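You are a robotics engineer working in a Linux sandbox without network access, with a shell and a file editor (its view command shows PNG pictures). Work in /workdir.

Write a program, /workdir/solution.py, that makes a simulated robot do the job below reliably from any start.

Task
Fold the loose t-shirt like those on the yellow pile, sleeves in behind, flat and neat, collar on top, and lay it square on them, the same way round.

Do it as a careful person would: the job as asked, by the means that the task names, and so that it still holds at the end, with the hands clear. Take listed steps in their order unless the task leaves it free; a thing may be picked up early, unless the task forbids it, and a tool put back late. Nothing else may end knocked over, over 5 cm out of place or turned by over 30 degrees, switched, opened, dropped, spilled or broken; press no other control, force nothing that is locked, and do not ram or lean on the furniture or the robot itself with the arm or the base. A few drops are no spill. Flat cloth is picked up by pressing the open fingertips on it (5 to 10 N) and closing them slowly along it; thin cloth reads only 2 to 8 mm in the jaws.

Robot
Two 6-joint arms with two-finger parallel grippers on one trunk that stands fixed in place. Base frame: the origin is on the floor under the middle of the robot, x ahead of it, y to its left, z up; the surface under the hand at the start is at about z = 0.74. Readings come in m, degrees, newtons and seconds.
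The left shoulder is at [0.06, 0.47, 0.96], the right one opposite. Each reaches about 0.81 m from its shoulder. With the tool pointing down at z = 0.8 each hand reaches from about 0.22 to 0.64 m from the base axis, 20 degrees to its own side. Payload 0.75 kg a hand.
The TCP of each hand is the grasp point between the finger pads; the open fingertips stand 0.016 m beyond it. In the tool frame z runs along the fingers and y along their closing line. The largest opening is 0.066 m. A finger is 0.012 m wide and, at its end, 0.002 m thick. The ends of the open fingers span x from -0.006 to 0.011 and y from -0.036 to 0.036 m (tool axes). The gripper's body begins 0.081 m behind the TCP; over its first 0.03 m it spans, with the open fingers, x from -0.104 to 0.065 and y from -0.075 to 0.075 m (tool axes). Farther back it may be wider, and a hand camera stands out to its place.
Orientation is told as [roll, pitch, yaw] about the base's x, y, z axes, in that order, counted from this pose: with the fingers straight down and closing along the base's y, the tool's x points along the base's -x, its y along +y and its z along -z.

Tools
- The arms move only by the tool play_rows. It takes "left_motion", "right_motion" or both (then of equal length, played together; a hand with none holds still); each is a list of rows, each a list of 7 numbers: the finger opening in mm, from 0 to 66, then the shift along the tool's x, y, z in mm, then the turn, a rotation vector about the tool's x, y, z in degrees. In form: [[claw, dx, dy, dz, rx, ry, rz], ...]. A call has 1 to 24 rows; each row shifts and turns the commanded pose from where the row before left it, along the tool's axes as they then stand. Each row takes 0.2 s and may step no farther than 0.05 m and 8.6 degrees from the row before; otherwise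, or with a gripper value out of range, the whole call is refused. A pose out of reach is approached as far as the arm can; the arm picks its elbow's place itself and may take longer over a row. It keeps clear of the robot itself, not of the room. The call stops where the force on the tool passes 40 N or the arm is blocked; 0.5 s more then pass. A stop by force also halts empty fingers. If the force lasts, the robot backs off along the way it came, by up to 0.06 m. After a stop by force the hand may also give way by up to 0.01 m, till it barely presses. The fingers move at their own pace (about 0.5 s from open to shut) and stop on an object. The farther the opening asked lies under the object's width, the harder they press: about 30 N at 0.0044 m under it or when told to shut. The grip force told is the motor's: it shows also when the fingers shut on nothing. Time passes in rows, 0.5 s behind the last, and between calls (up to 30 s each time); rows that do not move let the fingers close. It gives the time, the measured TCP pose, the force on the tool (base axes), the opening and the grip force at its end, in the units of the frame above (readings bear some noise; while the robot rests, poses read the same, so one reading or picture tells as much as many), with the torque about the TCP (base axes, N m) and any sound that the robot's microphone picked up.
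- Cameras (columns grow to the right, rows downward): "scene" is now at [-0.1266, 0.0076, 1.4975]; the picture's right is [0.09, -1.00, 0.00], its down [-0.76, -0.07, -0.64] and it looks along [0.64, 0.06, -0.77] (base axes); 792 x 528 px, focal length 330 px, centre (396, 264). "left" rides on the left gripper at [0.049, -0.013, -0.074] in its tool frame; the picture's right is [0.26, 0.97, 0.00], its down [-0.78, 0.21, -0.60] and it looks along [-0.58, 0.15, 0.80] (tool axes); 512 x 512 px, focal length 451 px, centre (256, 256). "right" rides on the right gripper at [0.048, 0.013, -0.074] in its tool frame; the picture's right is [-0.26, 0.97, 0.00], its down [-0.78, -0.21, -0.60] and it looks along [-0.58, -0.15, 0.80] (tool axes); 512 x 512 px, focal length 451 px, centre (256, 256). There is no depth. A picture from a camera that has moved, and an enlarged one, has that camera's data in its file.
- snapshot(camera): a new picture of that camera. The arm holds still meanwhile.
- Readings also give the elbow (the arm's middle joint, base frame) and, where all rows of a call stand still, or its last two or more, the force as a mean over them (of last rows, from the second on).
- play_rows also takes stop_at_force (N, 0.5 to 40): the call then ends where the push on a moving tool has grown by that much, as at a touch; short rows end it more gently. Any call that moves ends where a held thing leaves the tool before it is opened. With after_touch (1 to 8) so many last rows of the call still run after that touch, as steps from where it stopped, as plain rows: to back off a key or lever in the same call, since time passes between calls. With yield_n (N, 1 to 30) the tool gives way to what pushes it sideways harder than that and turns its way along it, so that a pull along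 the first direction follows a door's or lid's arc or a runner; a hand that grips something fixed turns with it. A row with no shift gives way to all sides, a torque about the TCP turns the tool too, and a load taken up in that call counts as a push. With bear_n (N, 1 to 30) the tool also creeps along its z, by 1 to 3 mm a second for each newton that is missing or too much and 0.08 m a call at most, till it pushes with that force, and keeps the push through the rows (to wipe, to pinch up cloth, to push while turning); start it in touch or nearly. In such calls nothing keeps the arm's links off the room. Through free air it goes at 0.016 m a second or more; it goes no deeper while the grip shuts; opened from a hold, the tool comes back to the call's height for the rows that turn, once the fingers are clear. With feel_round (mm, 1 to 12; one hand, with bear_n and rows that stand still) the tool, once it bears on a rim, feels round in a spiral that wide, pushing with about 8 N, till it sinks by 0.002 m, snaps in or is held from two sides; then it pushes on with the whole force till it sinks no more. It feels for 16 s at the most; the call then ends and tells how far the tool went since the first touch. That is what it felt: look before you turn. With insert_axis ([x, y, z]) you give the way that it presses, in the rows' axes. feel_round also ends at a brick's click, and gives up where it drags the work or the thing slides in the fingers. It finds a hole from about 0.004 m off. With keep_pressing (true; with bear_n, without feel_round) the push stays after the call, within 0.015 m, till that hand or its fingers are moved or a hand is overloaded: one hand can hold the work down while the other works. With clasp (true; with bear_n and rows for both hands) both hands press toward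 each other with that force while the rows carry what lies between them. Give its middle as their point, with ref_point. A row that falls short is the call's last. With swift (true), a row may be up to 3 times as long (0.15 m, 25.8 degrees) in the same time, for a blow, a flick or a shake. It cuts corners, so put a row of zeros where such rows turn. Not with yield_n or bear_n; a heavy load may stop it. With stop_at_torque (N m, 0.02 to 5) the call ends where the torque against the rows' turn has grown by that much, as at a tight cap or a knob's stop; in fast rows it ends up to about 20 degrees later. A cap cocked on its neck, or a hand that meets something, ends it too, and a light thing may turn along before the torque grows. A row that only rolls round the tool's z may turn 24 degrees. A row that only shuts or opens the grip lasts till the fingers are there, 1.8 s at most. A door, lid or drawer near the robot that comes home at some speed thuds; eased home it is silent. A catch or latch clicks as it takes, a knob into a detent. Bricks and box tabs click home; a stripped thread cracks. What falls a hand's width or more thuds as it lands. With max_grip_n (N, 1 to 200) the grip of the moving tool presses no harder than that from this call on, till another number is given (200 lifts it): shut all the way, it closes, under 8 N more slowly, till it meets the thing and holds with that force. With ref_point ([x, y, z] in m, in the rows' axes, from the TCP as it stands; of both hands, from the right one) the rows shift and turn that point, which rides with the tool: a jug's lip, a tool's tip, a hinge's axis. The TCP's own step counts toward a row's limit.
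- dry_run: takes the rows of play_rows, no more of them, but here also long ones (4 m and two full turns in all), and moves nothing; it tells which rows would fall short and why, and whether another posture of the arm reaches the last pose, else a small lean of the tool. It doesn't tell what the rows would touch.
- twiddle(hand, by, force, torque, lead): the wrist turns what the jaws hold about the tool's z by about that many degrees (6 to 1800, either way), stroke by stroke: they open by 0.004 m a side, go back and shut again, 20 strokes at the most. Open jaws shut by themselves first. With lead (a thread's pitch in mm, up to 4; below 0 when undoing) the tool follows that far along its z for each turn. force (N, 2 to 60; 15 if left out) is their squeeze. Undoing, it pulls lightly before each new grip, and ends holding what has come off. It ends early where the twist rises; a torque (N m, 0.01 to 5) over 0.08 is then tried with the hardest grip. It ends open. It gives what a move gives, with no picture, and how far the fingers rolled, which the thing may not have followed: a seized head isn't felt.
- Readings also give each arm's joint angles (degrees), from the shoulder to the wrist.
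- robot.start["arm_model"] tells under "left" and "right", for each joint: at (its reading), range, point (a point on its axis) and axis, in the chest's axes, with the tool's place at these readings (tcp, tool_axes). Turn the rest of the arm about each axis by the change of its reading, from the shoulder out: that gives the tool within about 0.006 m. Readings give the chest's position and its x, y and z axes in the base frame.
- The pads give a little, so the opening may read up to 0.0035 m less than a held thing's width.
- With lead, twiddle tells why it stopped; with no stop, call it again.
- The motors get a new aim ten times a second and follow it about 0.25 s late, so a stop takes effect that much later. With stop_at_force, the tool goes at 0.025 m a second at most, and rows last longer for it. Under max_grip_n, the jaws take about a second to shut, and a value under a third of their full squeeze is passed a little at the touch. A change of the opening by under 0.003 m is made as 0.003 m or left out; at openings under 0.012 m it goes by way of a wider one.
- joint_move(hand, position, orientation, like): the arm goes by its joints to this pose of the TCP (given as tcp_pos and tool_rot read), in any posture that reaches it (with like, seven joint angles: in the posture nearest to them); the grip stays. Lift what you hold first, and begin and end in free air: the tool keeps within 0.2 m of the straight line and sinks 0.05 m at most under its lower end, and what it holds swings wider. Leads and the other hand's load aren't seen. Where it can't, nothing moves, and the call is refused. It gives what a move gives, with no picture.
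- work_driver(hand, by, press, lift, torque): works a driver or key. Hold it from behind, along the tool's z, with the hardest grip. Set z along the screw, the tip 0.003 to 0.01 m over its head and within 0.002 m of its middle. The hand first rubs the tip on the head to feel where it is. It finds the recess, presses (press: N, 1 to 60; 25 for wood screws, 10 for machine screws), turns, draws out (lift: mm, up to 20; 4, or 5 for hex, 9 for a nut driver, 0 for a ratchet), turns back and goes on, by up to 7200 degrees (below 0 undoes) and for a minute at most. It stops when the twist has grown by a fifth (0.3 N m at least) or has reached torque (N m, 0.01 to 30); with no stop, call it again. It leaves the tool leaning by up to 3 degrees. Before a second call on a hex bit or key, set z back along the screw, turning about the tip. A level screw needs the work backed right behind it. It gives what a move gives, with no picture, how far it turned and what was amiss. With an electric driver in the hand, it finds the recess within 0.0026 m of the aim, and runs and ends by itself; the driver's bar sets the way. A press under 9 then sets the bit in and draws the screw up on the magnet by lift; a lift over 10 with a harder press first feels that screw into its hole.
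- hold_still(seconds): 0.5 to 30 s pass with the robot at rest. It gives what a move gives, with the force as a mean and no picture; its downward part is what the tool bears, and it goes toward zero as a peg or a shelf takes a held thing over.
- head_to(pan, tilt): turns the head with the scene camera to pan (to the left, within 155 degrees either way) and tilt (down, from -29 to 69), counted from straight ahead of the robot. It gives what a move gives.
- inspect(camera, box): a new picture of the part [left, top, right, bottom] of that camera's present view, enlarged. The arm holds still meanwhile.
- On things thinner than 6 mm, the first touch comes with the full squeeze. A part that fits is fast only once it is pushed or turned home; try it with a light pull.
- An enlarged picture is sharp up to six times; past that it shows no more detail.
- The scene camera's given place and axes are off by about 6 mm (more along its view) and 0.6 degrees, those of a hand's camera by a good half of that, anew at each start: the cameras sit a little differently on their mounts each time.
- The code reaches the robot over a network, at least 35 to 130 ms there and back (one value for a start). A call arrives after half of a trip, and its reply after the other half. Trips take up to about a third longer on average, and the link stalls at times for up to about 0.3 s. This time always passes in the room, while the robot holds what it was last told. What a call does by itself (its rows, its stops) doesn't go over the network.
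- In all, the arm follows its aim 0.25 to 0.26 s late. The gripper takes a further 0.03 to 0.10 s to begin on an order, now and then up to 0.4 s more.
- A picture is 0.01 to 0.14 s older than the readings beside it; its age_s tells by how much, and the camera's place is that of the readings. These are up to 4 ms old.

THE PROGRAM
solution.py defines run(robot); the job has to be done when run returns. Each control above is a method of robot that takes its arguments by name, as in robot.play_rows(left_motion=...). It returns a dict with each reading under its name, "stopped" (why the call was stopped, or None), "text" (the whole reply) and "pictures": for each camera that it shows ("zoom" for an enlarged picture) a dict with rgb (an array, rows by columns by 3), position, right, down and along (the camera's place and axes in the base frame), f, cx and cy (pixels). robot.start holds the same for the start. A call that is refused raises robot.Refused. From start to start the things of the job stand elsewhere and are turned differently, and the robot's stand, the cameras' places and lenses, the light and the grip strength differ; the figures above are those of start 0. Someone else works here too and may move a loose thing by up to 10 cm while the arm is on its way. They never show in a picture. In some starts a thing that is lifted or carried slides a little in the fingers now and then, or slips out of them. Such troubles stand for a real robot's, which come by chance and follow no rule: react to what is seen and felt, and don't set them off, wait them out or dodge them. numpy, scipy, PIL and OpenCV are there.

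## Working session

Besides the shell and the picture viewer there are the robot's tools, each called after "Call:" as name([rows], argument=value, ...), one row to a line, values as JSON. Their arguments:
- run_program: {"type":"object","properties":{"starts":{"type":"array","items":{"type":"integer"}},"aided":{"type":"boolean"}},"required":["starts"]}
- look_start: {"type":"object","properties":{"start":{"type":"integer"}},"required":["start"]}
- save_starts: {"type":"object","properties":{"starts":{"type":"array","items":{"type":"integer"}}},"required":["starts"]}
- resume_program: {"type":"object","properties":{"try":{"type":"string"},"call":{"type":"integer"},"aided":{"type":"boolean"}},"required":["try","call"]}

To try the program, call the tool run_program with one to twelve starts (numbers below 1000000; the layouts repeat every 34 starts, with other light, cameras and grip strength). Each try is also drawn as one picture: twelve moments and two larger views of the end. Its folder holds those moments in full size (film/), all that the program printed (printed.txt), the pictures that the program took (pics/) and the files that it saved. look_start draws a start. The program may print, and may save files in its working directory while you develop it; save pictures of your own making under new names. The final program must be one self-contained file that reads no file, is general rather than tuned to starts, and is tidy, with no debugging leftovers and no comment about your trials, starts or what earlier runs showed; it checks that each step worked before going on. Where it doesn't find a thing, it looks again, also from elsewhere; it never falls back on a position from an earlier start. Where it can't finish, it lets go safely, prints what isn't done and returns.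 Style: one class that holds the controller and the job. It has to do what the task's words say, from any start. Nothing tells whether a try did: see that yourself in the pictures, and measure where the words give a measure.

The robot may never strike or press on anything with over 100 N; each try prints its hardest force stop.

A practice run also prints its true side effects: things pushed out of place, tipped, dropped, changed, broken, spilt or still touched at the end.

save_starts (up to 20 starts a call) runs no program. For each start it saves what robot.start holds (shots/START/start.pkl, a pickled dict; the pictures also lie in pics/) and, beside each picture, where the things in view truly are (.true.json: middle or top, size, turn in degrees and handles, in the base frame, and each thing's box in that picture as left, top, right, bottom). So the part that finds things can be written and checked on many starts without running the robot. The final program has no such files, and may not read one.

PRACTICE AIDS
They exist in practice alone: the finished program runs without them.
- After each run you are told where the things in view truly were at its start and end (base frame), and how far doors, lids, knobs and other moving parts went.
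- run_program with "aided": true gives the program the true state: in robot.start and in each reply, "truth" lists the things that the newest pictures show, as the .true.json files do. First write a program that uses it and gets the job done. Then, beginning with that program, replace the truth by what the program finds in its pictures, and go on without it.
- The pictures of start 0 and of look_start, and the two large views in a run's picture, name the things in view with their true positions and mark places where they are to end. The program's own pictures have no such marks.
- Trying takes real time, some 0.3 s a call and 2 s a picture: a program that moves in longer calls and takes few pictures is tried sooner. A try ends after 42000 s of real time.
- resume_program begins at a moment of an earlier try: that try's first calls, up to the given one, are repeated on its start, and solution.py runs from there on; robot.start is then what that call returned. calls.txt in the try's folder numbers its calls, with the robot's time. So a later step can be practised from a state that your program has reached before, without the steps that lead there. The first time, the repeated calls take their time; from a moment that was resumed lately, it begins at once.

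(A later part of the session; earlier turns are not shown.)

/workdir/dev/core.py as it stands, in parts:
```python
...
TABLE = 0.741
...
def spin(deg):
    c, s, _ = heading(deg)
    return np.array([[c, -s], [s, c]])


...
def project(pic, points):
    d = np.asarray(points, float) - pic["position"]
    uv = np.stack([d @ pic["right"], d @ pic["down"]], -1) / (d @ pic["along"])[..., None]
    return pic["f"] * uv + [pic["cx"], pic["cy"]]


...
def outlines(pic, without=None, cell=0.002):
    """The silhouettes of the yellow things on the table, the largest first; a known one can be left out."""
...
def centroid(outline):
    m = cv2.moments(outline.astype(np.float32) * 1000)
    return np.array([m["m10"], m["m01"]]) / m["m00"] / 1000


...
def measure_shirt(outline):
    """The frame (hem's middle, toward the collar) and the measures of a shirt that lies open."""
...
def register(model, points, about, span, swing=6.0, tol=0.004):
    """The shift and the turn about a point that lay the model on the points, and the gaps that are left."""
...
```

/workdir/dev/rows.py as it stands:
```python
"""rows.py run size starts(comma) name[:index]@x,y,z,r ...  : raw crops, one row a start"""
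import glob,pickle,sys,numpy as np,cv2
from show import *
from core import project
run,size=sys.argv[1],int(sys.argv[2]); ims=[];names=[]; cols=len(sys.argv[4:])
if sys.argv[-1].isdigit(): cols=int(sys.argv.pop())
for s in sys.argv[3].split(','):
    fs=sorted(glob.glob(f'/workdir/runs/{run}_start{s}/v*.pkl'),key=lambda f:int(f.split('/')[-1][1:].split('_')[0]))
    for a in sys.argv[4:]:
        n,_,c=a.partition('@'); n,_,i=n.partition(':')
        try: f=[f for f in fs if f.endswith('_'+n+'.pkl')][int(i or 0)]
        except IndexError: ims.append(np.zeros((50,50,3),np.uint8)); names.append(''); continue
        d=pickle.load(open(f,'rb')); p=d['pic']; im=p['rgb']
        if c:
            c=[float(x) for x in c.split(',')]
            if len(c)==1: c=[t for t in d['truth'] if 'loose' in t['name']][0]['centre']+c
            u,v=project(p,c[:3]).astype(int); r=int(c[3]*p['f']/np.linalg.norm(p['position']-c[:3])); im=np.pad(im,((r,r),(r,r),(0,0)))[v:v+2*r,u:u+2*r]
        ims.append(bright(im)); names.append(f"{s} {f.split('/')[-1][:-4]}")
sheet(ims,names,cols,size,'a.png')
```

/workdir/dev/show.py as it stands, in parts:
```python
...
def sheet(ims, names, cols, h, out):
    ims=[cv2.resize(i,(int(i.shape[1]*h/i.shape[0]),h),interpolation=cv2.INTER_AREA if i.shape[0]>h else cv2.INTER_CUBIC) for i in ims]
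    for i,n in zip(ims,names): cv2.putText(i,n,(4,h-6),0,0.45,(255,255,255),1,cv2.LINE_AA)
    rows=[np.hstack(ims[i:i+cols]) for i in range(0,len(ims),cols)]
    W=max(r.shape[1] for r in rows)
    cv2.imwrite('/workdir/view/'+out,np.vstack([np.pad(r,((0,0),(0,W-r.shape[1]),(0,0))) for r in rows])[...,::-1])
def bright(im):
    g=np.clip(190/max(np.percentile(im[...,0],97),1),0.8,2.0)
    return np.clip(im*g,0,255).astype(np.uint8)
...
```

View /workdir/view/a.png

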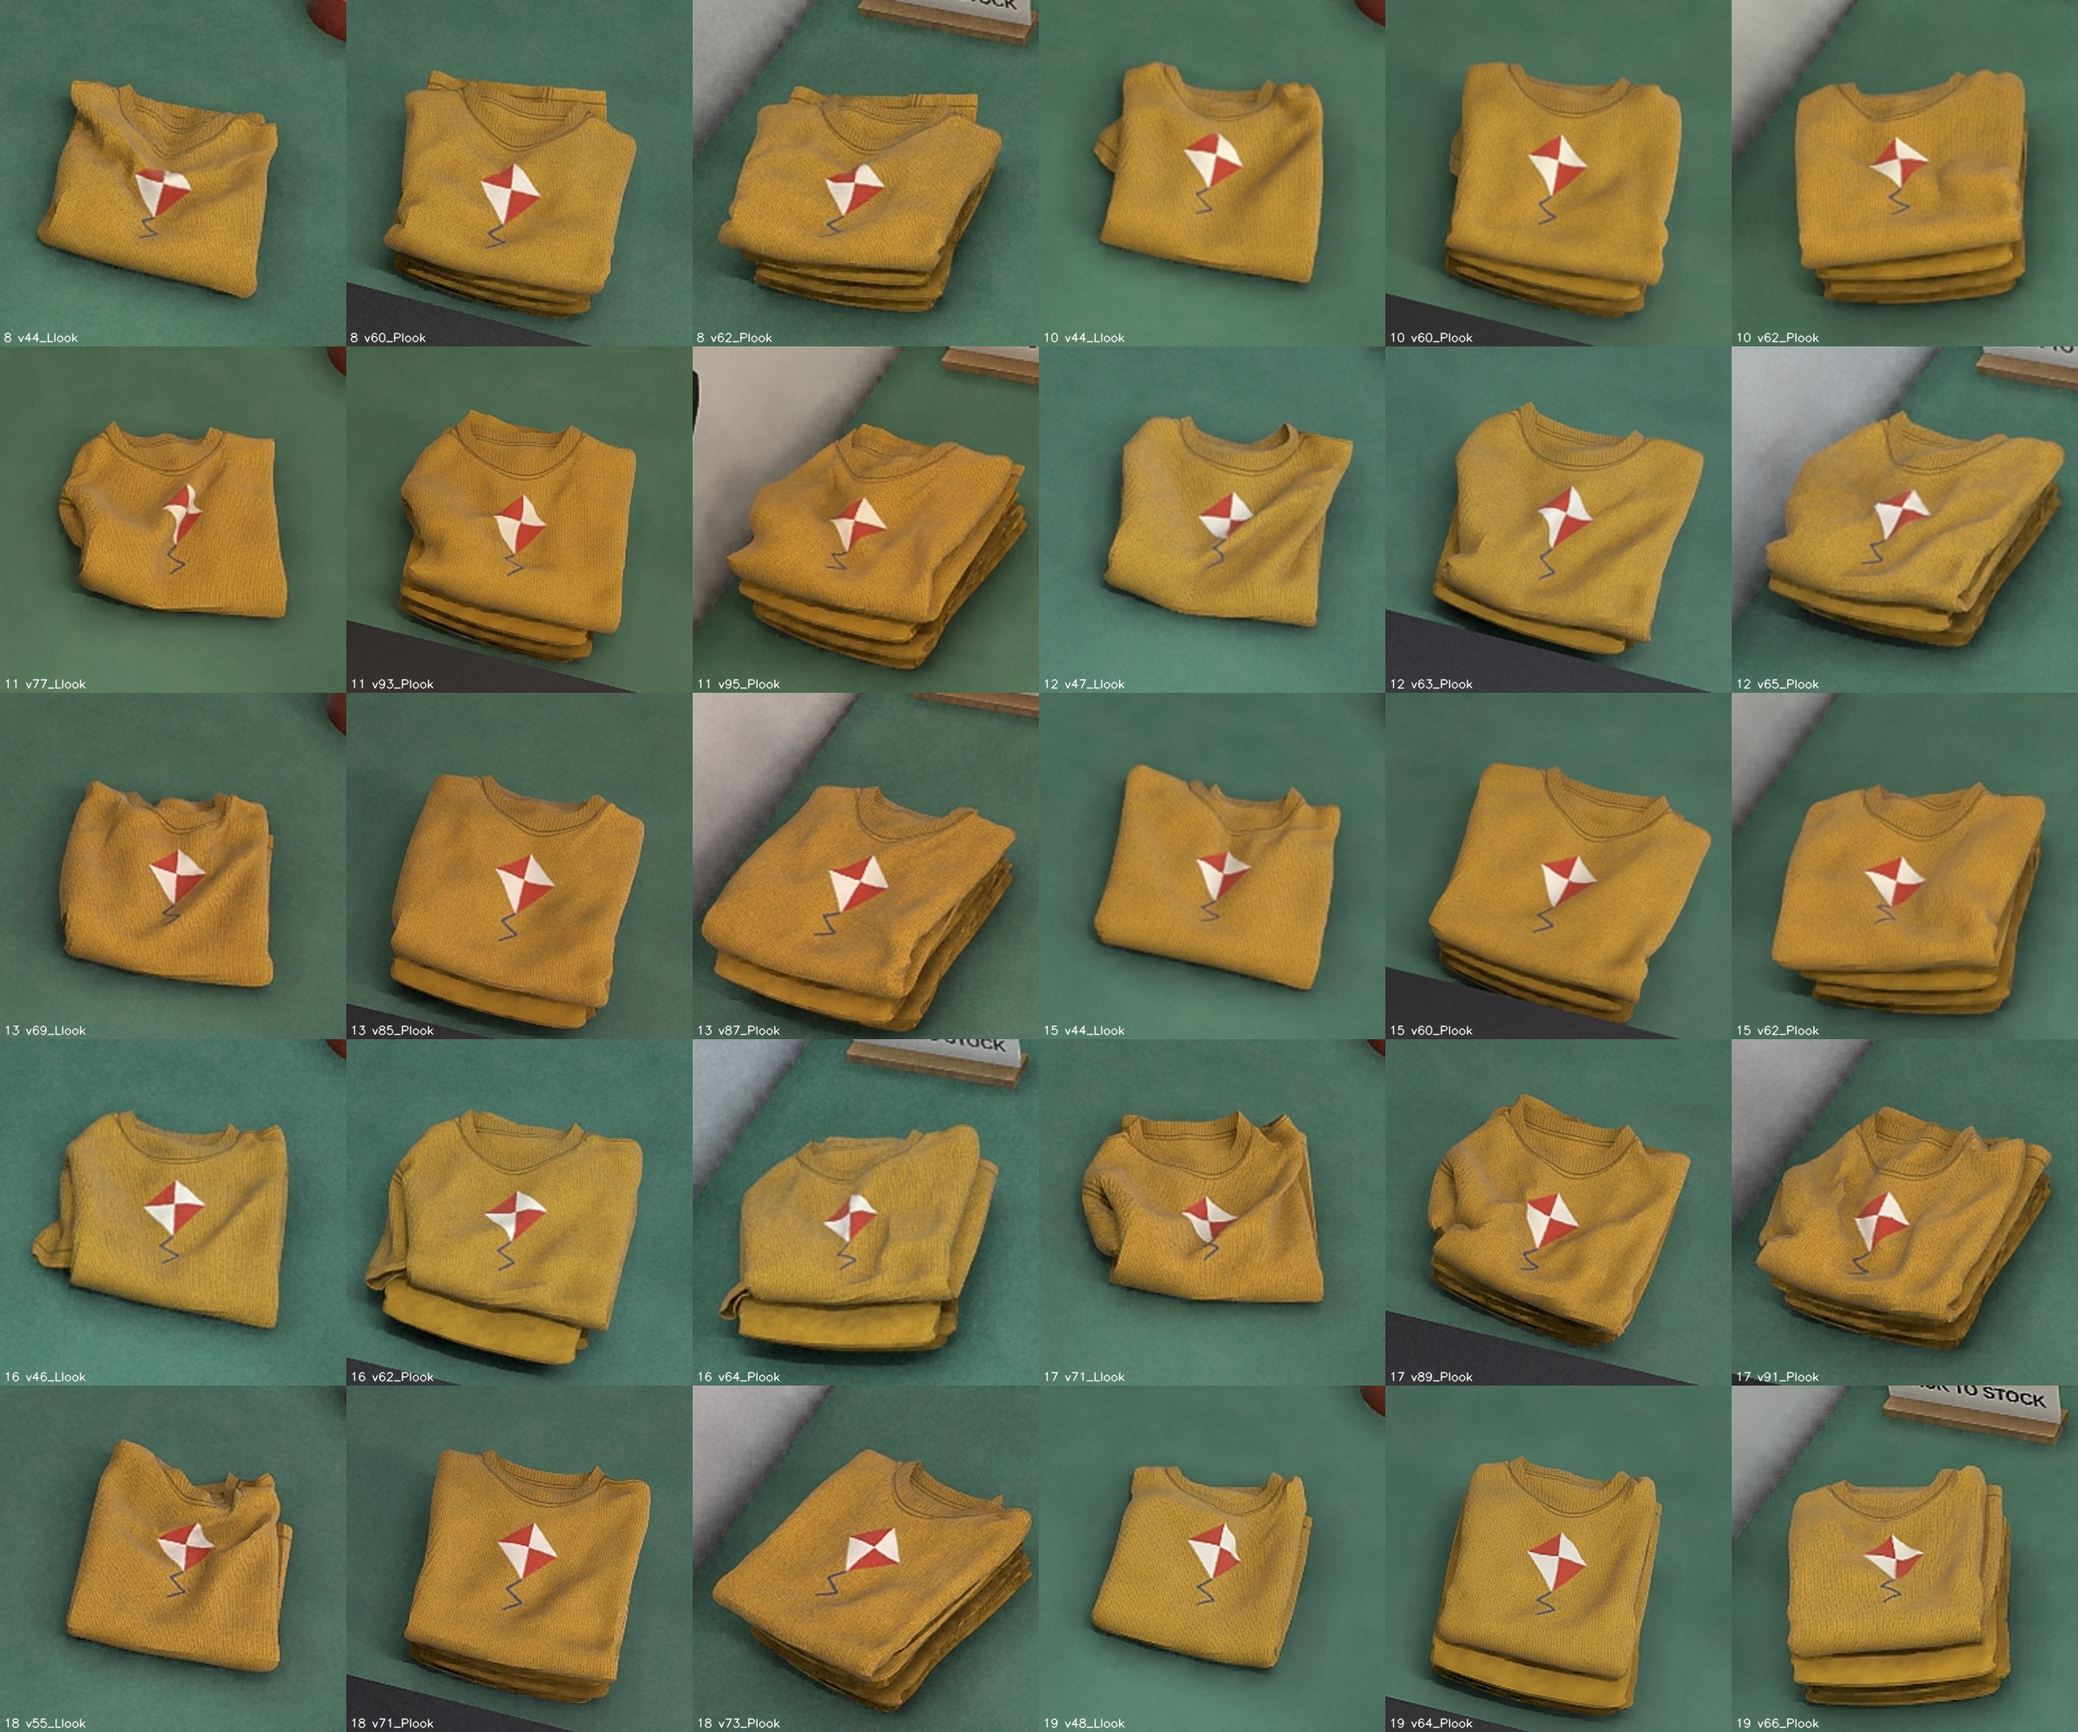

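```bash
cd /workdir/dev; sed -n '426,490p' job8.py; cd ../runs; ls -d 009*; for d in 009_start*; do echo $d; awk '/push_pile/{f=1} f' $d/log.txt | grep -v "truth" | cut -c1-200 | head -12; done | head -90
```

```text
    def push_pile(self, hand, pile, goal):
        """Push the pile along an arc with the fingertips, low on its right side."""
        swing = np.clip(goal[2] - pile[2], -45, 45)
        way = local(np.r_[pile[:2], pile[2] + swing / 2], goal)
        reach = 0.092
        ahead, across = way @ spin(90)
        contact = np.clip(-reach * across / ahead - 0.01 * np.radians(swing) / ahead, -0.06, 0.06)
        self.note("push", hand, way, swing, contact)

        def station(share, back, height):
            angle = swing * share
            size = np.sinc(angle / 360) / np.sinc(swing / 360) * share
            at = pile[:2] + spin(pile[2] + angle / 2) @ way * size
            frame = np.r_[at, pile[2] + angle + 90]
            return {hand: (place(frame, -reach - back, contact, height), tool(frame[2], 35), 62)}

        shares = np.linspace(0, 1, int(np.linalg.norm(way) / 0.018) + 2)
        self.move([station(0, 0.035, 0.2), station(0, 0.035, 0.04), station(0, 0.03, 0.012), station(0, 0.015, 0.01)]
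                  + [station(share, 0, 0.01) for share in shares]
                  + [station(1, 0, 0.01), station(1, 0.035, 0.02), station(1, 0.045, 0.2)])

    def work(self):
        self.look("start", np.array([0.48, 0.0]))
        home, size = self.find_pile(np.array([0.45, 0.46, 0]))
        self.fold_sides()
        self.halve()
        goal = np.array([0.632, 0.0, 0])
        self.slide(self.find_packet(0), goal, {"right": (-0.04, 0.0, 42)}, top=0.025)
        self.look("aside", goal, 0.012)
        self.finish(size)

    def finish(self, size):
        home, _ = self.find_pile(np.array([0.45, 0.46, 0]), size)
        packet = self.find_packet(0)
        goal = np.r_[place(packet, -0.282, 0)[:2], packet[2]]
        pile = home
        for _ in range(3):
            self.fetch_pile(pile, goal)
            self.look("fetched", packet, 0.012)
            pile, _ = self.find_pile(goal, size)
            if np.abs(local(goal, pile)).max() < 0.02 and abs(pile[2] - goal[2]) < 8:
                break
        self.lay_on_pile(pile)
        size = size + [0.01, 0.01, 0.022]
        self.look("stack", pile)
        pile, _ = self.find_pile(pile, size)
        share = (0.22 - pile[1]) / (home[1] - pile[1])
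        goal = np.r_[pile[:2] + share * (home - pile)[:2], -10]
        for hand, goal in (("right", goal), ("left", home)):
            self.push_pile(hand, pile, goal)
            self.look("pushed", goal)
            pile, _ = self.find_pile(goal, size)
009_start0
009_start1
009_start10
009_start11
009_start2
009_start3
009_start4
009_start5
009_start6
009_start7
009_start8
009_start9
009_start0
009_start1
009_start10
009_start11
009_start2
009_start3
009_start4
009_start5
009_start6
009_start7
009_start8
009_start9
```

```bash
cd /workdir/runs; for s in 0 1 2 3 4 5; do echo "-- $s"; grep -v truth 009_start$s/log.txt | awk '/ stack /{f=1} f' | cut -c1-210 | head -22; done | head -130; cat ../dev/e8.py 2>/dev/null | head -40
```

```text
-- 0
== v50 stack call=103 t=204 real=4374
   piles [([0.327, 0.008, 0.792], 4), ([0.359, 0.008, 0.771], 5), ([0.365, 0.013, 0.75], 2)]
pile [0.342 0.008 6.007] [0.189 0.175 0.088] 0.0037439904431980477
push right [0.059 0.214] -16.007140160320162 0.038143273530748784
  #104 n=24 r:[0.334 0.049 0.756] e=[ 2 -2  5] F=[-3 -7  1] g=62.6  
  #105 n=11 r:[0.345 0.091 0.918] e=[ -2   0 -23] F=[-1 -1 -3] g=62.6  
  #106 n=9 l:[0.277 0.488 1.044] e=[-3 -2 -1] F=[ 0 -1  0] g=38.8 r:[ 0.301 -0.297  1.032] e=[ 1  3 -3] F=[6 3 2] g=37.4  
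== v51 pushed call=107 t=215 real=4464
   piles [([0.393, 0.229, 0.792], -12), ([0.421, 0.211, 0.771], -11), ([0.424, 0.211, 0.75], -13)]
pile [ 0.408  0.221 -9.975] [0.189 0.175 0.088] 0.0042514135992091865
push left [0.078 0.234] 21.99983166166018 0.014203299759884394
  #108 n=24 l:[0.405 0.176 0.746] e=[-4 -3 -5] F=[ 4 -9  2] g=61.9  
  #109 n=17 l:[0.495 0.318 0.919] e=[ -1  -2 -22] F=[ 0  0 -3] g=61.9  
  #110 n=16 l:[0.281 0.49  1.038] e=[ 1  0 -7] F=[ 3  1 -1] g=38.1 r:[ 0.3   -0.298  1.032] e=[ 0  2 -3] F=[2 2 0] g=37.4  
== v52 pushed call=111 t=229 real=4584
   piles [([0.406, 0.434, 0.792], 13), ([0.438, 0.441, 0.771], 13), ([0.44, 0.443, 0.75], 12)]
pile [ 0.427  0.432 13.289] [0.189 0.175 0.084] 0.005105150788671253
-- 1
== v47 stack call=98 t=202 real=4311
   piles [([0.327, 0.021, 0.792], -2), ([0.36, 0.014, 0.771], -1), ([0.366, 0.018, 0.75], -4)]
pile [0.35  0.006 0.629] [0.193 0.176 0.085] 0.005945813329609349
push right [0.057 0.22 ] -10.6294808986855 0.03222356302503453
  #99 n=24 r:[0.351 0.048 0.756] e=[ 2 -3  5] F=[-4 -6  2] g=61.9  
  #100 n=11 r:[0.366 0.088 0.919] e=[ -3  -2 -22] F=[ 0  0 -2] g=61.9  
  #101 n=9 l:[0.278 0.487 1.045] e=[-2 -3  0] F=[-3  0  0] g=38.9 r:[ 0.3   -0.298  1.033] e=[ 0  2 -2] F=[4 1 0] g=37.8  
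== v48 pushed call=102 t=213 real=4384
   piles [([0.396, 0.228, 0.792], -9), ([0.427, 0.211, 0.771], -9), ([0.432, 0.211, 0.75], -12)]
pile [ 0.42   0.211 -9.359] [0.193 0.175 0.084] 0.006029475705418973
push left [0.057 0.208] 10.76563351236301 0.016321250362677356
  #103 n=24 l:[0.41  0.171 0.741] e=[ -5   0 -10] F=[ 6 -8 -1] g=63.0  
  #104 n=15 l:[0.477 0.275 0.924] e=[ -2  -1 -17] F=[ 0  1 -3] g=63.0  
  #105 n=15 l:[0.282 0.49  1.04 ] e=[ 2  0 -5] F=[ 1  1 -3] g=38.1 r:[ 0.299 -0.301  1.032] e=[-1 -1 -3] F=[2 3 0] g=37.8  
== v49 pushed call=106 t=226 real=4496
   piles [([0.416, 0.412, 0.792], 5), ([0.451, 0.414, 0.771], 6), ([0.456, 0.415, 0.75], 4)]
pile [0.443 0.39  9.131] [0.19  0.175 0.084] 0.005988469796775963
-- 2
== v47 stack call=98 t=186 real=3934
   piles [([0.29, -0.013, 0.792], 6), ([0.319, -0.01, 0.771], 6), ([0.328, -0.005, 0.75], 3)]
pile [0.316 0.    4.631] [0.197 0.179 0.085] 0.006407730037132524
push right [0.065 0.223] -14.631344023121542 0.038427858020596464
  #99 n=24 r:[0.316 0.047 0.758] e=[ 5 -2  7] F=[-3 -6  3] g=62.0  
  #100 n=11 r:[0.328 0.09  0.919] e=[ -2  -1 -22] F=[ 0  0 -2] g=62.0  
  #101 n=9 l:[0.276 0.489 1.048] e=[-4 -1  3] F=[-3  0 -1] g=38.7 r:[ 0.3   -0.296  1.033] e=[ 0  4 -2] F=[4 2 1] g=38.0  
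== v48 pushed call=102 t=197 real=4096
   piles [([0.332, 0.238, 0.792], -11), ([0.357, 0.221, 0.771], -11), ([0.364, 0.207, 0.75], -10)]
pile [ 0.343  0.236 -9.161] [0.197 0.178 0.098] 0.008395346393786045
push left [0.11  0.227] 8.150985836296641 0.038143266955629744
  #103 n=24 l:[0.321 0.191 0.746] e=[-1 -1 -5] F=[ 3 -7 -2] g=61.7  
  #104 n=18 l:[0.43  0.318 0.932] e=[-2  1 -9] F=[ 0  1 -3] g=61.7  
  #105 n=15 l:[0.277 0.489 1.042] e=[-3 -1 -3] F=[ 0  0 -4] g=39.8 r:[ 0.298 -0.299  1.033] e=[-2  1 -2] F=[4 2 0] g=38.0  
== v49 pushed call=106 t=211 real=4282
   piles [([0.39, 0.47, 0.792], 2), ([0.419, 0.467, 0.771], 2), ([0.429, 0.458, 0.75], 3)]
pile [0.408 0.478 4.168] [0.197 0.182 0.088] 0.00785592115135739
-- 3
-- 4
== v56 stack call=113 t=189 real=4108
   piles []
pile [  0.33    0.087 -15.15 ] [0.204 0.178 0.082] 0.007592555868517638
push right [0.006 0.137] 5.1495232131053115 -0.0022649093567661226
  #114 n=24 r:[0.346 0.098 0.754] e=[-1  3 -7] F=[ 5 10  0] g=61.4  
  #115 n=4 r:[0.342 0.083 0.915] e=[ -2  -2 -26] F=[-1 -1 -3] g=61.6  
  #116 n=9 l:[0.278 0.489 1.045] e=[-2 -1  0] F=[-2 -1 -2] g=38.5 r:[ 0.301 -0.301  1.031] e=[ 1 -1 -4] F=[3 3 1] g=37.4  
== v57 pushed call=117 t=199 real=4276
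   piles [([0.336, 0.235, 0.792], -3), ([0.359, 0.223, 0.771], -1), ([0.365, 0.224, 0.75], -4)]
pile [ 0.357  0.239 -7.134] [0.204 0.183 0.082] 0.0069951646375278785
push left [0.018 0.247] -13.927715322926218 0.01669348649395798
  #118 n=24 l:[0.335 0.195 0.749] e=[-2 -8 -2] F=[  3 -10   3] g=61.7  
  #119 n=17 l:[0.37  0.352 0.932] e=[ 0  0 -9] F=[ 1  0 -2] g=61.5  
  #120 n=13 l:[0.277 0.491 1.041] e=[-3  1 -4] F=[-3  0 -4] g=38.2 r:[ 0.299 -0.302  1.031] e=[-1 -2 -4] F=[2 2 0] g=37.4  
== v58 pushed call=121 t=212 real=4436
   piles [([0.42, 0.476, 0.792], -22), ([0.437, 0.458, 0.771], -20), ([0.442, 0.46, 0.75], -22)]
pile [  0.444   0.479 -23.895] [0.207 0.178 0.082] 0.007467839466316817
-- 5
def run(robot):
    sid = start_id(robot); job = Dev(Counter(robot))
    job.RISE = (0.2, 0.17)[sid % 2]
    job.TAUT = (0.003, 0.008)[sid // 2 % 2]
    job.LAND = ((0.032, 0.008), (0.032, 0.02), (0.045, 0.012))[sid % 3]
    job.END_BITE = ((0.040, 0.050), (0.050, 0.060), (0.032, 0.042))[sid // 4]
    job.CARRY = ((0.035, 0.045), (0.026, 0.036), (0.045, 0.055))[(sid + sid // 3) % 3]
    job.SLEEVE = ((0.030, 0.038, 0.008, 0), (0.024, 0.032, 0.008, 0), (0.030, 0.038, 0.008, 18), (0.024, 0.032, 0.014, 18))[sid // 3]
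    job.note('start', sid, job.RISE, job.TAUT, job.LAND, job.END_BITE, job.CARRY, job.SLEEVE)
    try: job.work()
    except Exception: job.note(traceback.format_exc())
```

```bash
cd /workdir/dev; python3 rows.py 009 330 0,1,2,3,4,5,6,7 stack:0@0.17 pushed:0@0.17 pushed:1@0.17 6
```

```text
(no output)
```

View /workdir/view/a.png

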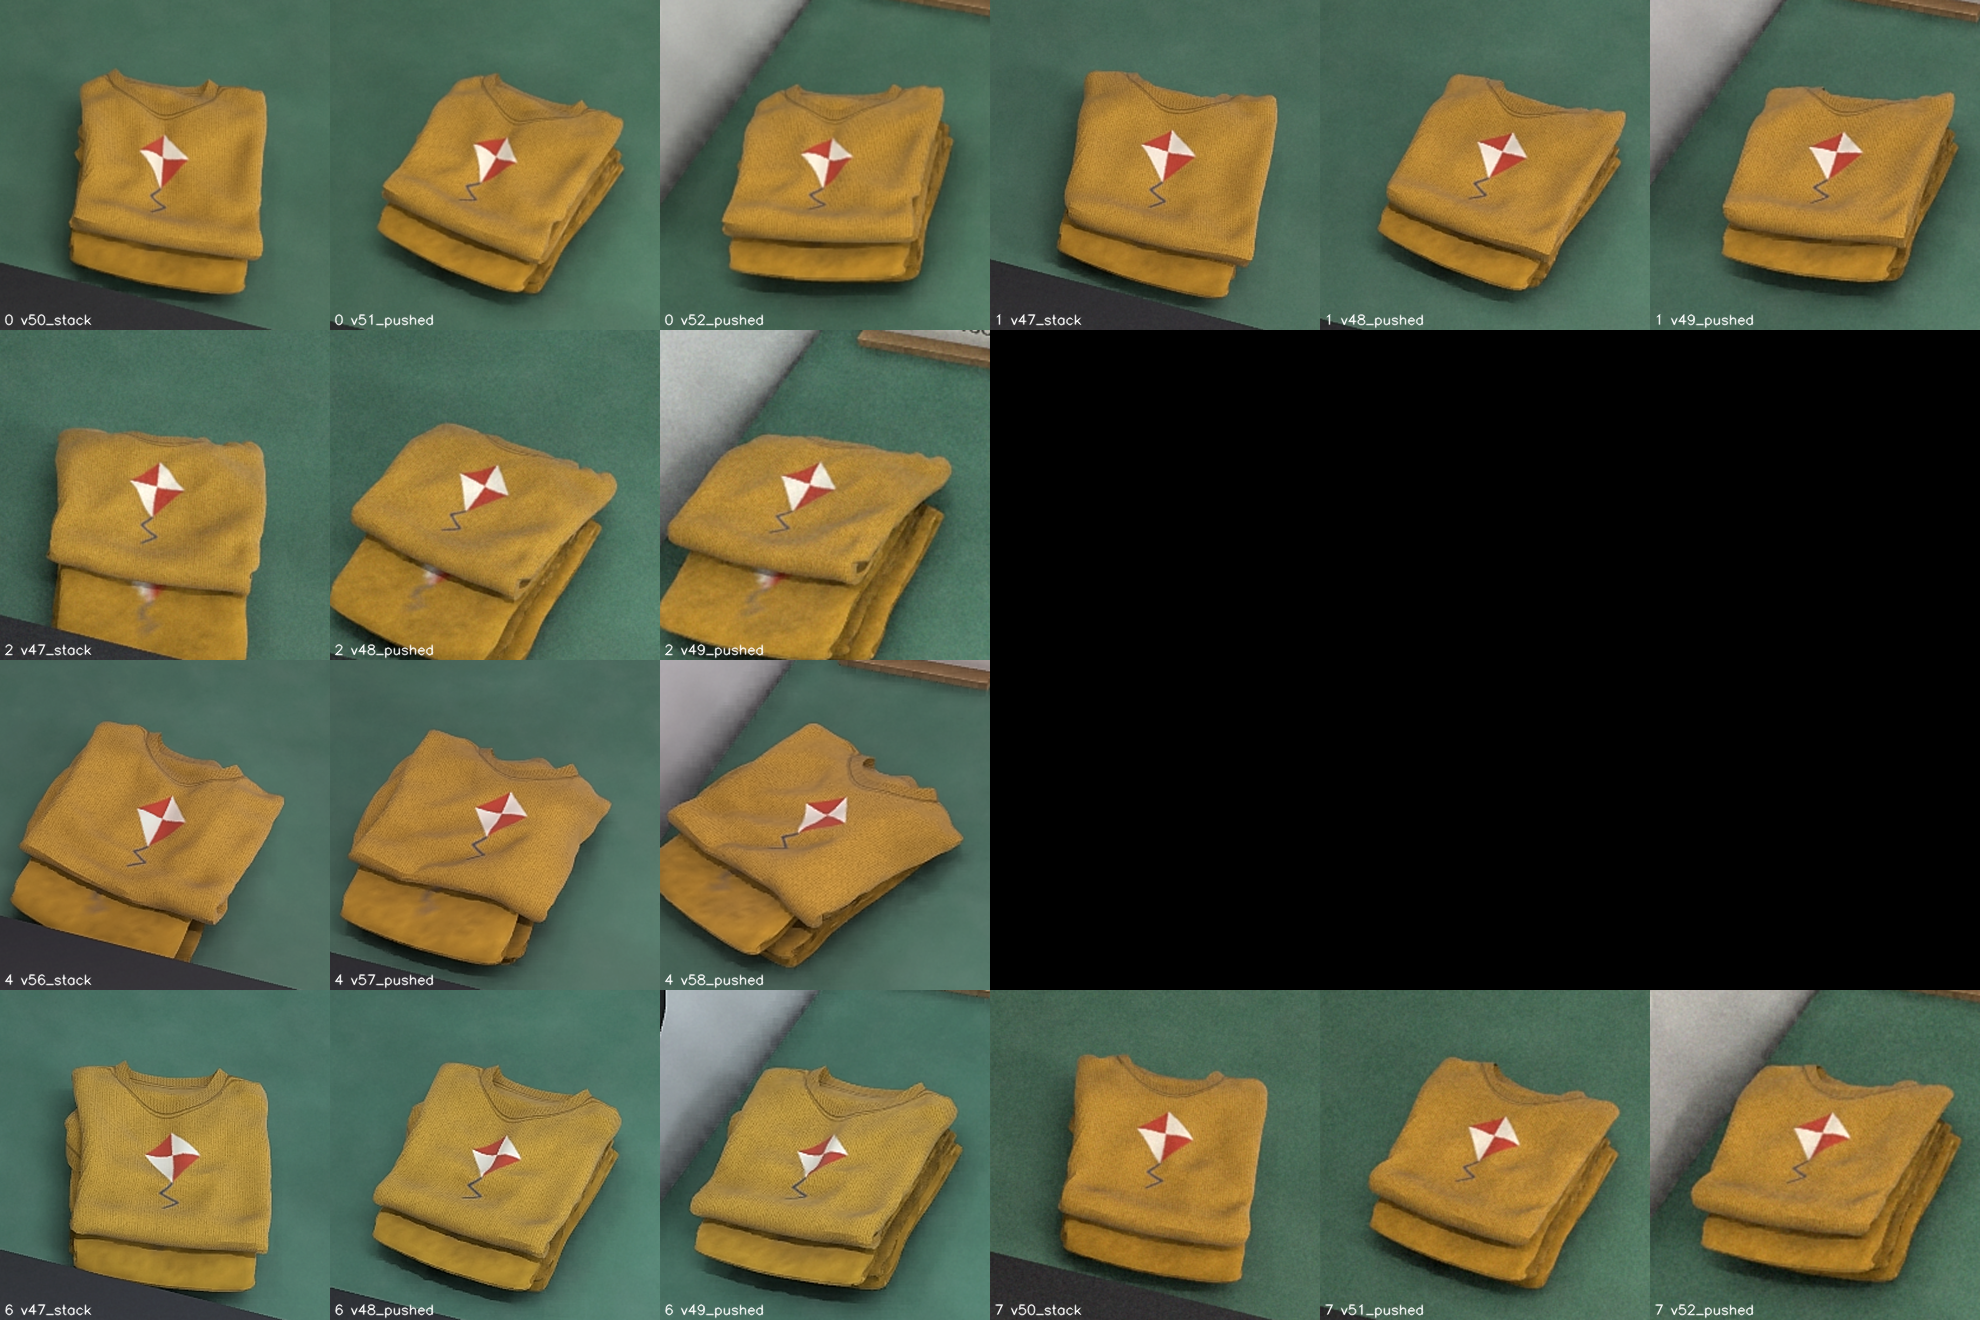

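```bash
cd /workdir/dev; cat show.py; cat > lib.py <<'EOF'
import glob,pickle,sys,numpy as np,cv2
np.set_printoptions(precision=3,suppress=True,linewidth=220)
def files(run,s): return sorted(glob.glob(f'/workdir/runs/{run}_start{s}/v*.pkl'),key=lambda f:int(f.split('/')[-1][1:].split('_')[0]))
def name(f): return f.split('/')[-1][:-4].split('_',1)[1]
def load(f): return pickle.load(open(f,'rb'))
def get(run,s,n): return [f for f in files(run,s) if name(f)==n]
def starts(run): return sorted(int(d.split('start')[1]) for d in glob.glob(f'/workdir/runs/{run}_start*'))
def top(pic,x0=0.15,x1=0.85,y0=-0.3,y1=0.35,z=0.744,cell=0.001):
    from core import project
    x,y=np.meshgrid(np.arange(x1,x0,-cell),np.arange(y1,y0,-cell),indexing='ij')
    uv=project(pic,np.stack([x,y,np.full_like(x,z)],-1)).astype(np.float32)
    im=cv2.remap(pic['rgb'],uv[...,0],uv[...,1],cv2.INTER_LINEAR)
    def dots(P,c,r=1):
        for p in np.atleast_2d(P): cv2.circle(im,(int((y1-p[1])/cell),int((x1-p[0])/cell)),r,c,-1)
    return im,dots
EOF
cat > t12.py <<'EOF'
from lib import *; from show import *; from core import *
ims=[];names=[]
for s in starts('010'):
    L=get('010',s,'Alook'); d=load(L[0]); eye=d['pic']['position']
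    def outl(d):
        o=min(outlines(d['pic'])[:2],key=lambda o:centroid(o)[1]); eye=d['pic']['position']; return eye[:2]+(o-eye[:2])*(1-0.003/(eye[2]-TABLE))
    f0,sh=measure_shirt(outl(d)); d=load(L[1]); o=outl(d)
    model=sh['outline']; about=centroid(o); origin=about-spin(90)@centroid(model); pts=origin+model@spin(90).T
    shift,angle,gaps=register(o,pts[::4],about,0.024,30)
    fr=np.r_[(origin-about-shift)@spin(angle)+about,90-angle]
    im,dots=top(d['pic'],0.22,0.84,-0.26,0.32); dots(fr[:2]+model@spin(fr[2]).T,(0,0,255)); ims.append(bright(im)); names.append(str(s))
sheet(ims,names,4,520,'a.png')
EOF
python3 t12.py
```

```text
"""show.py out cols height mode patterns... ; mode raw|ortho; patterns are globs of pkl files under runs/"""
import sys, glob, pickle, numpy as np, cv2
from geo import ortho
def load(f): return pickle.load(open(f,'rb'))['pic']
def sheet(ims, names, cols, h, out):
    ims=[cv2.resize(i,(int(i.shape[1]*h/i.shape[0]),h),interpolation=cv2.INTER_AREA if i.shape[0]>h else cv2.INTER_CUBIC) for i in ims]
    for i,n in zip(ims,names): cv2.putText(i,n,(4,h-6),0,0.45,(255,255,255),1,cv2.LINE_AA)
    rows=[np.hstack(ims[i:i+cols]) for i in range(0,len(ims),cols)]
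    W=max(r.shape[1] for r in rows)
    cv2.imwrite('/workdir/view/'+out,np.vstack([np.pad(r,((0,0),(0,W-r.shape[1]),(0,0))) for r in rows])[...,::-1])
def bright(im):
    g=np.clip(190/max(np.percentile(im[...,0],97),1),0.8,2.0)
    return np.clip(im*g,0,255).astype(np.uint8)
if __name__=='__main__':
    out,cols,h,mode=sys.argv[1],int(sys.argv[2]),int(sys.argv[3]),sys.argv[4]
    files=[f for p in sys.argv[5:] for f in sorted(glob.glob('/workdir/runs/'+p+'.pkl'),key=lambda f:(int(f.split('/')[-2].split('start')[1].split('_')[0]) if 'start' in f.split('/')[-2] else 0,f))]
    ims=[]
    for f in files:
        p=load(f)
        if mode=='raw': im=p['rgb']
        elif mode=='ortho': im=ortho(p,z=0.748,x=(0.2,0.75),y=(-0.24,0.32))
        elif mode=='strip': im=ortho(p,z=0.75,x=(0.2,0.75),y=(-0.16,0.22))
        elif mode=='pile': im=ortho(p,z=0.81,x=(0.22,0.68),y=(0.24,0.66))
        elif mode=='packet': im=ortho(p,z=0.755,x=(0.2,0.75),y=(-0.15,0.35))
        ims.append(bright(im))
    sheet(ims,[f.split('/')[-2].split('start')[-1]+':'+f.split('/')[-1][:-4] for f in files],cols,h,out)
def tool_of(p,h):
    from lib import rpy2R
    st=pickle.load(open('/workdir/shots/0/start.pkl','rb')); q=st['pictures'][h]
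    R=rpy2R(st[h+'_tool_rot']); M=R.T@np.stack([q['right'],q['down'],q['along']],1); o=R.T@(q['position']-st[h+'_tcp_pos'])
    R=np.stack([p['right'],p['down'],p['along']],1)@M.T
    return p['position']-R@o,RTraceback (most recent call last):
  File "/workdir/dev/t12.py", line 4, in <module>
    L=get('010',s,'Alook'); d=load(L[0]); eye=d['pic']['position']
                                              ~^^^^^^^
KeyError: 'pic'
```

View /workdir/view/a.png

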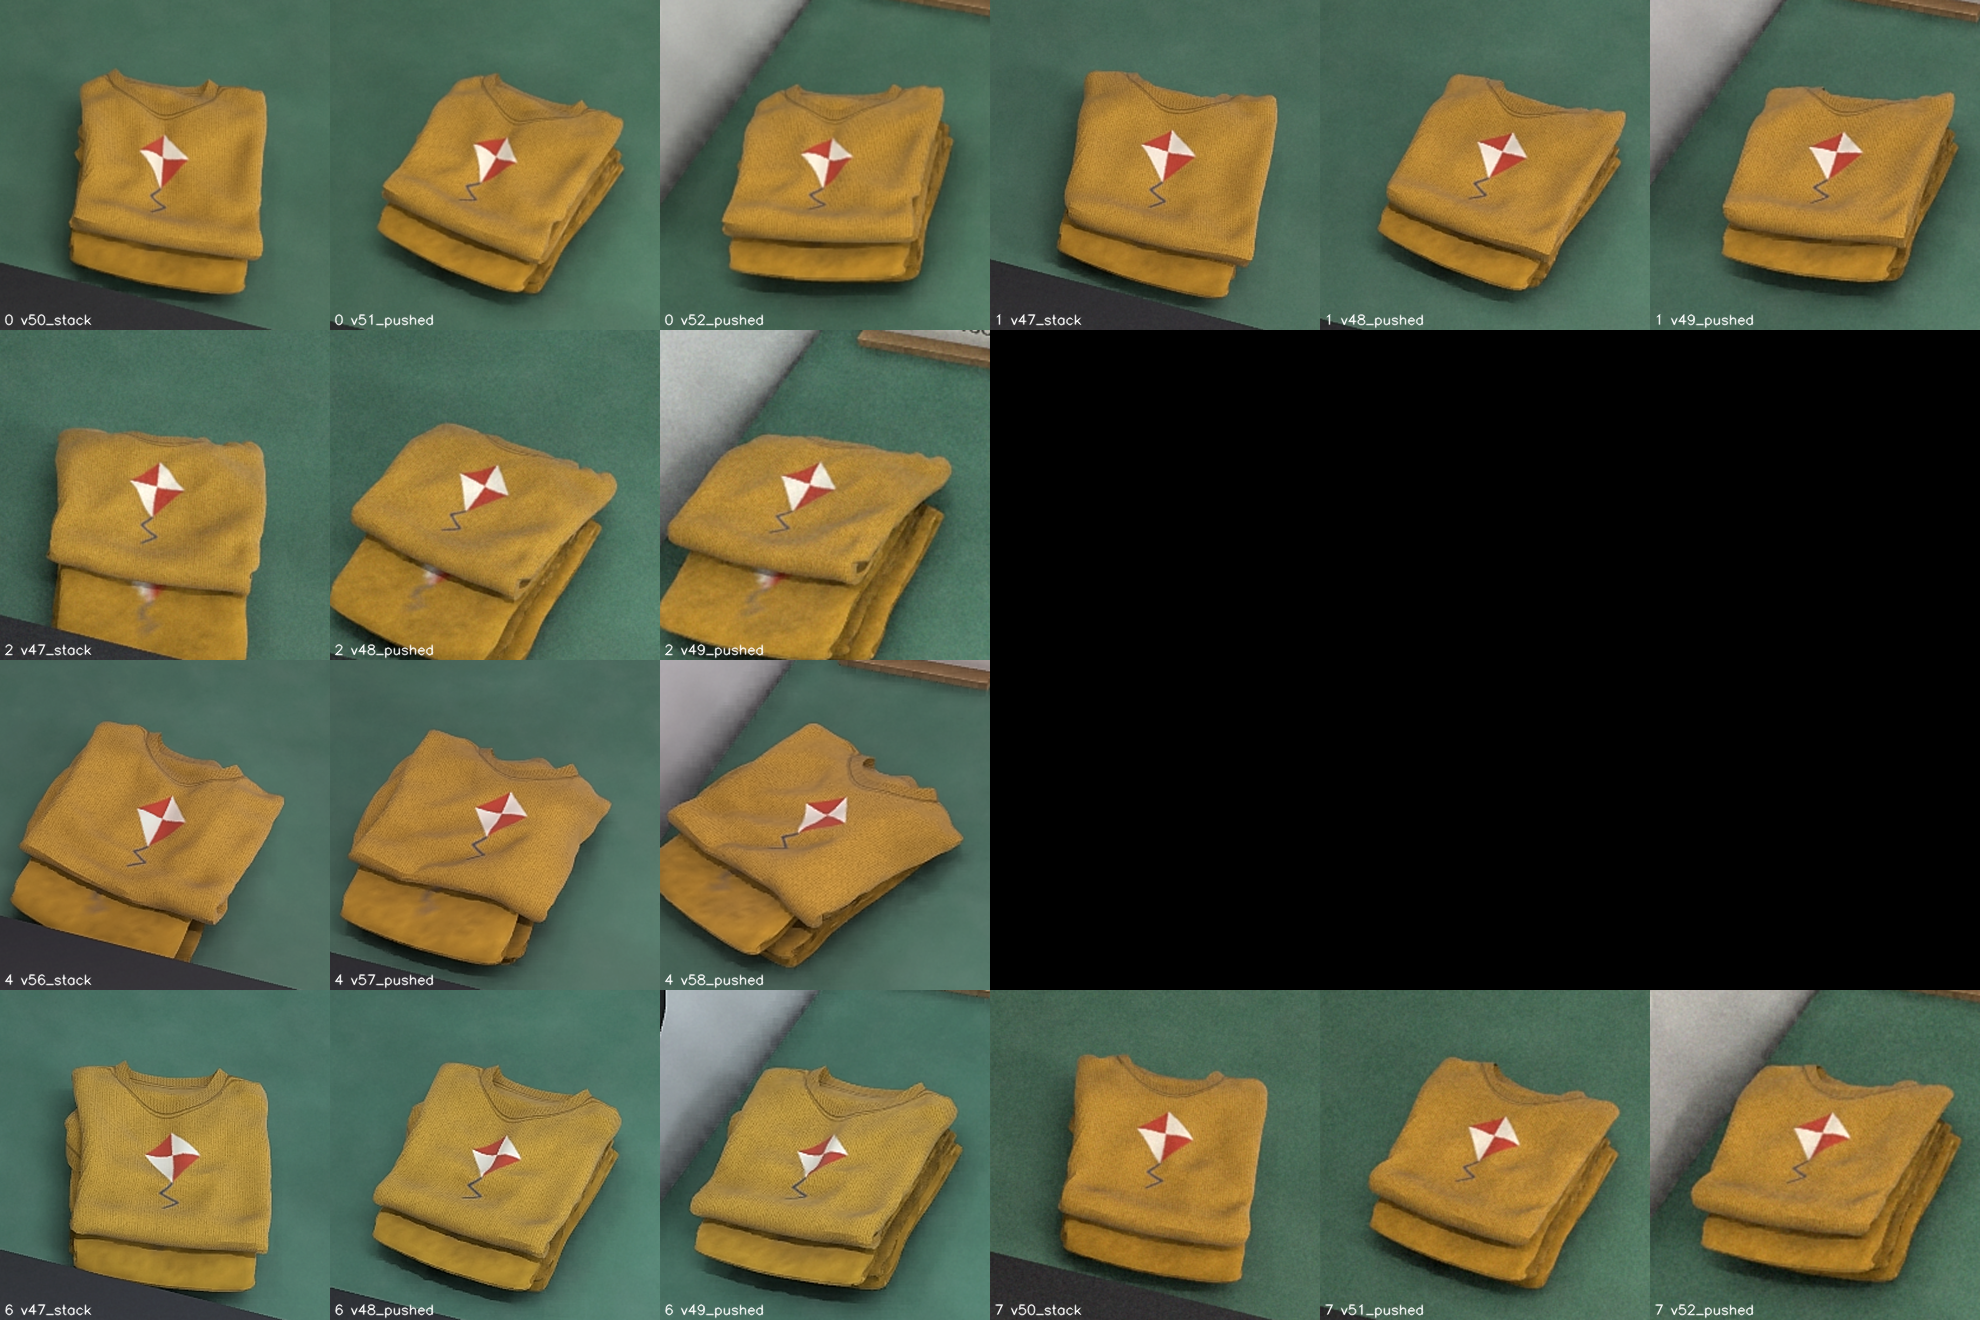

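```bash
cd /workdir/dev; sed -i 's/^from lib import \*; from show import \*; from core import \*/from show import sheet,bright; from core import *; from lib import */' t12.py; python3 t12.py && echo ok
```

```text
ok
```

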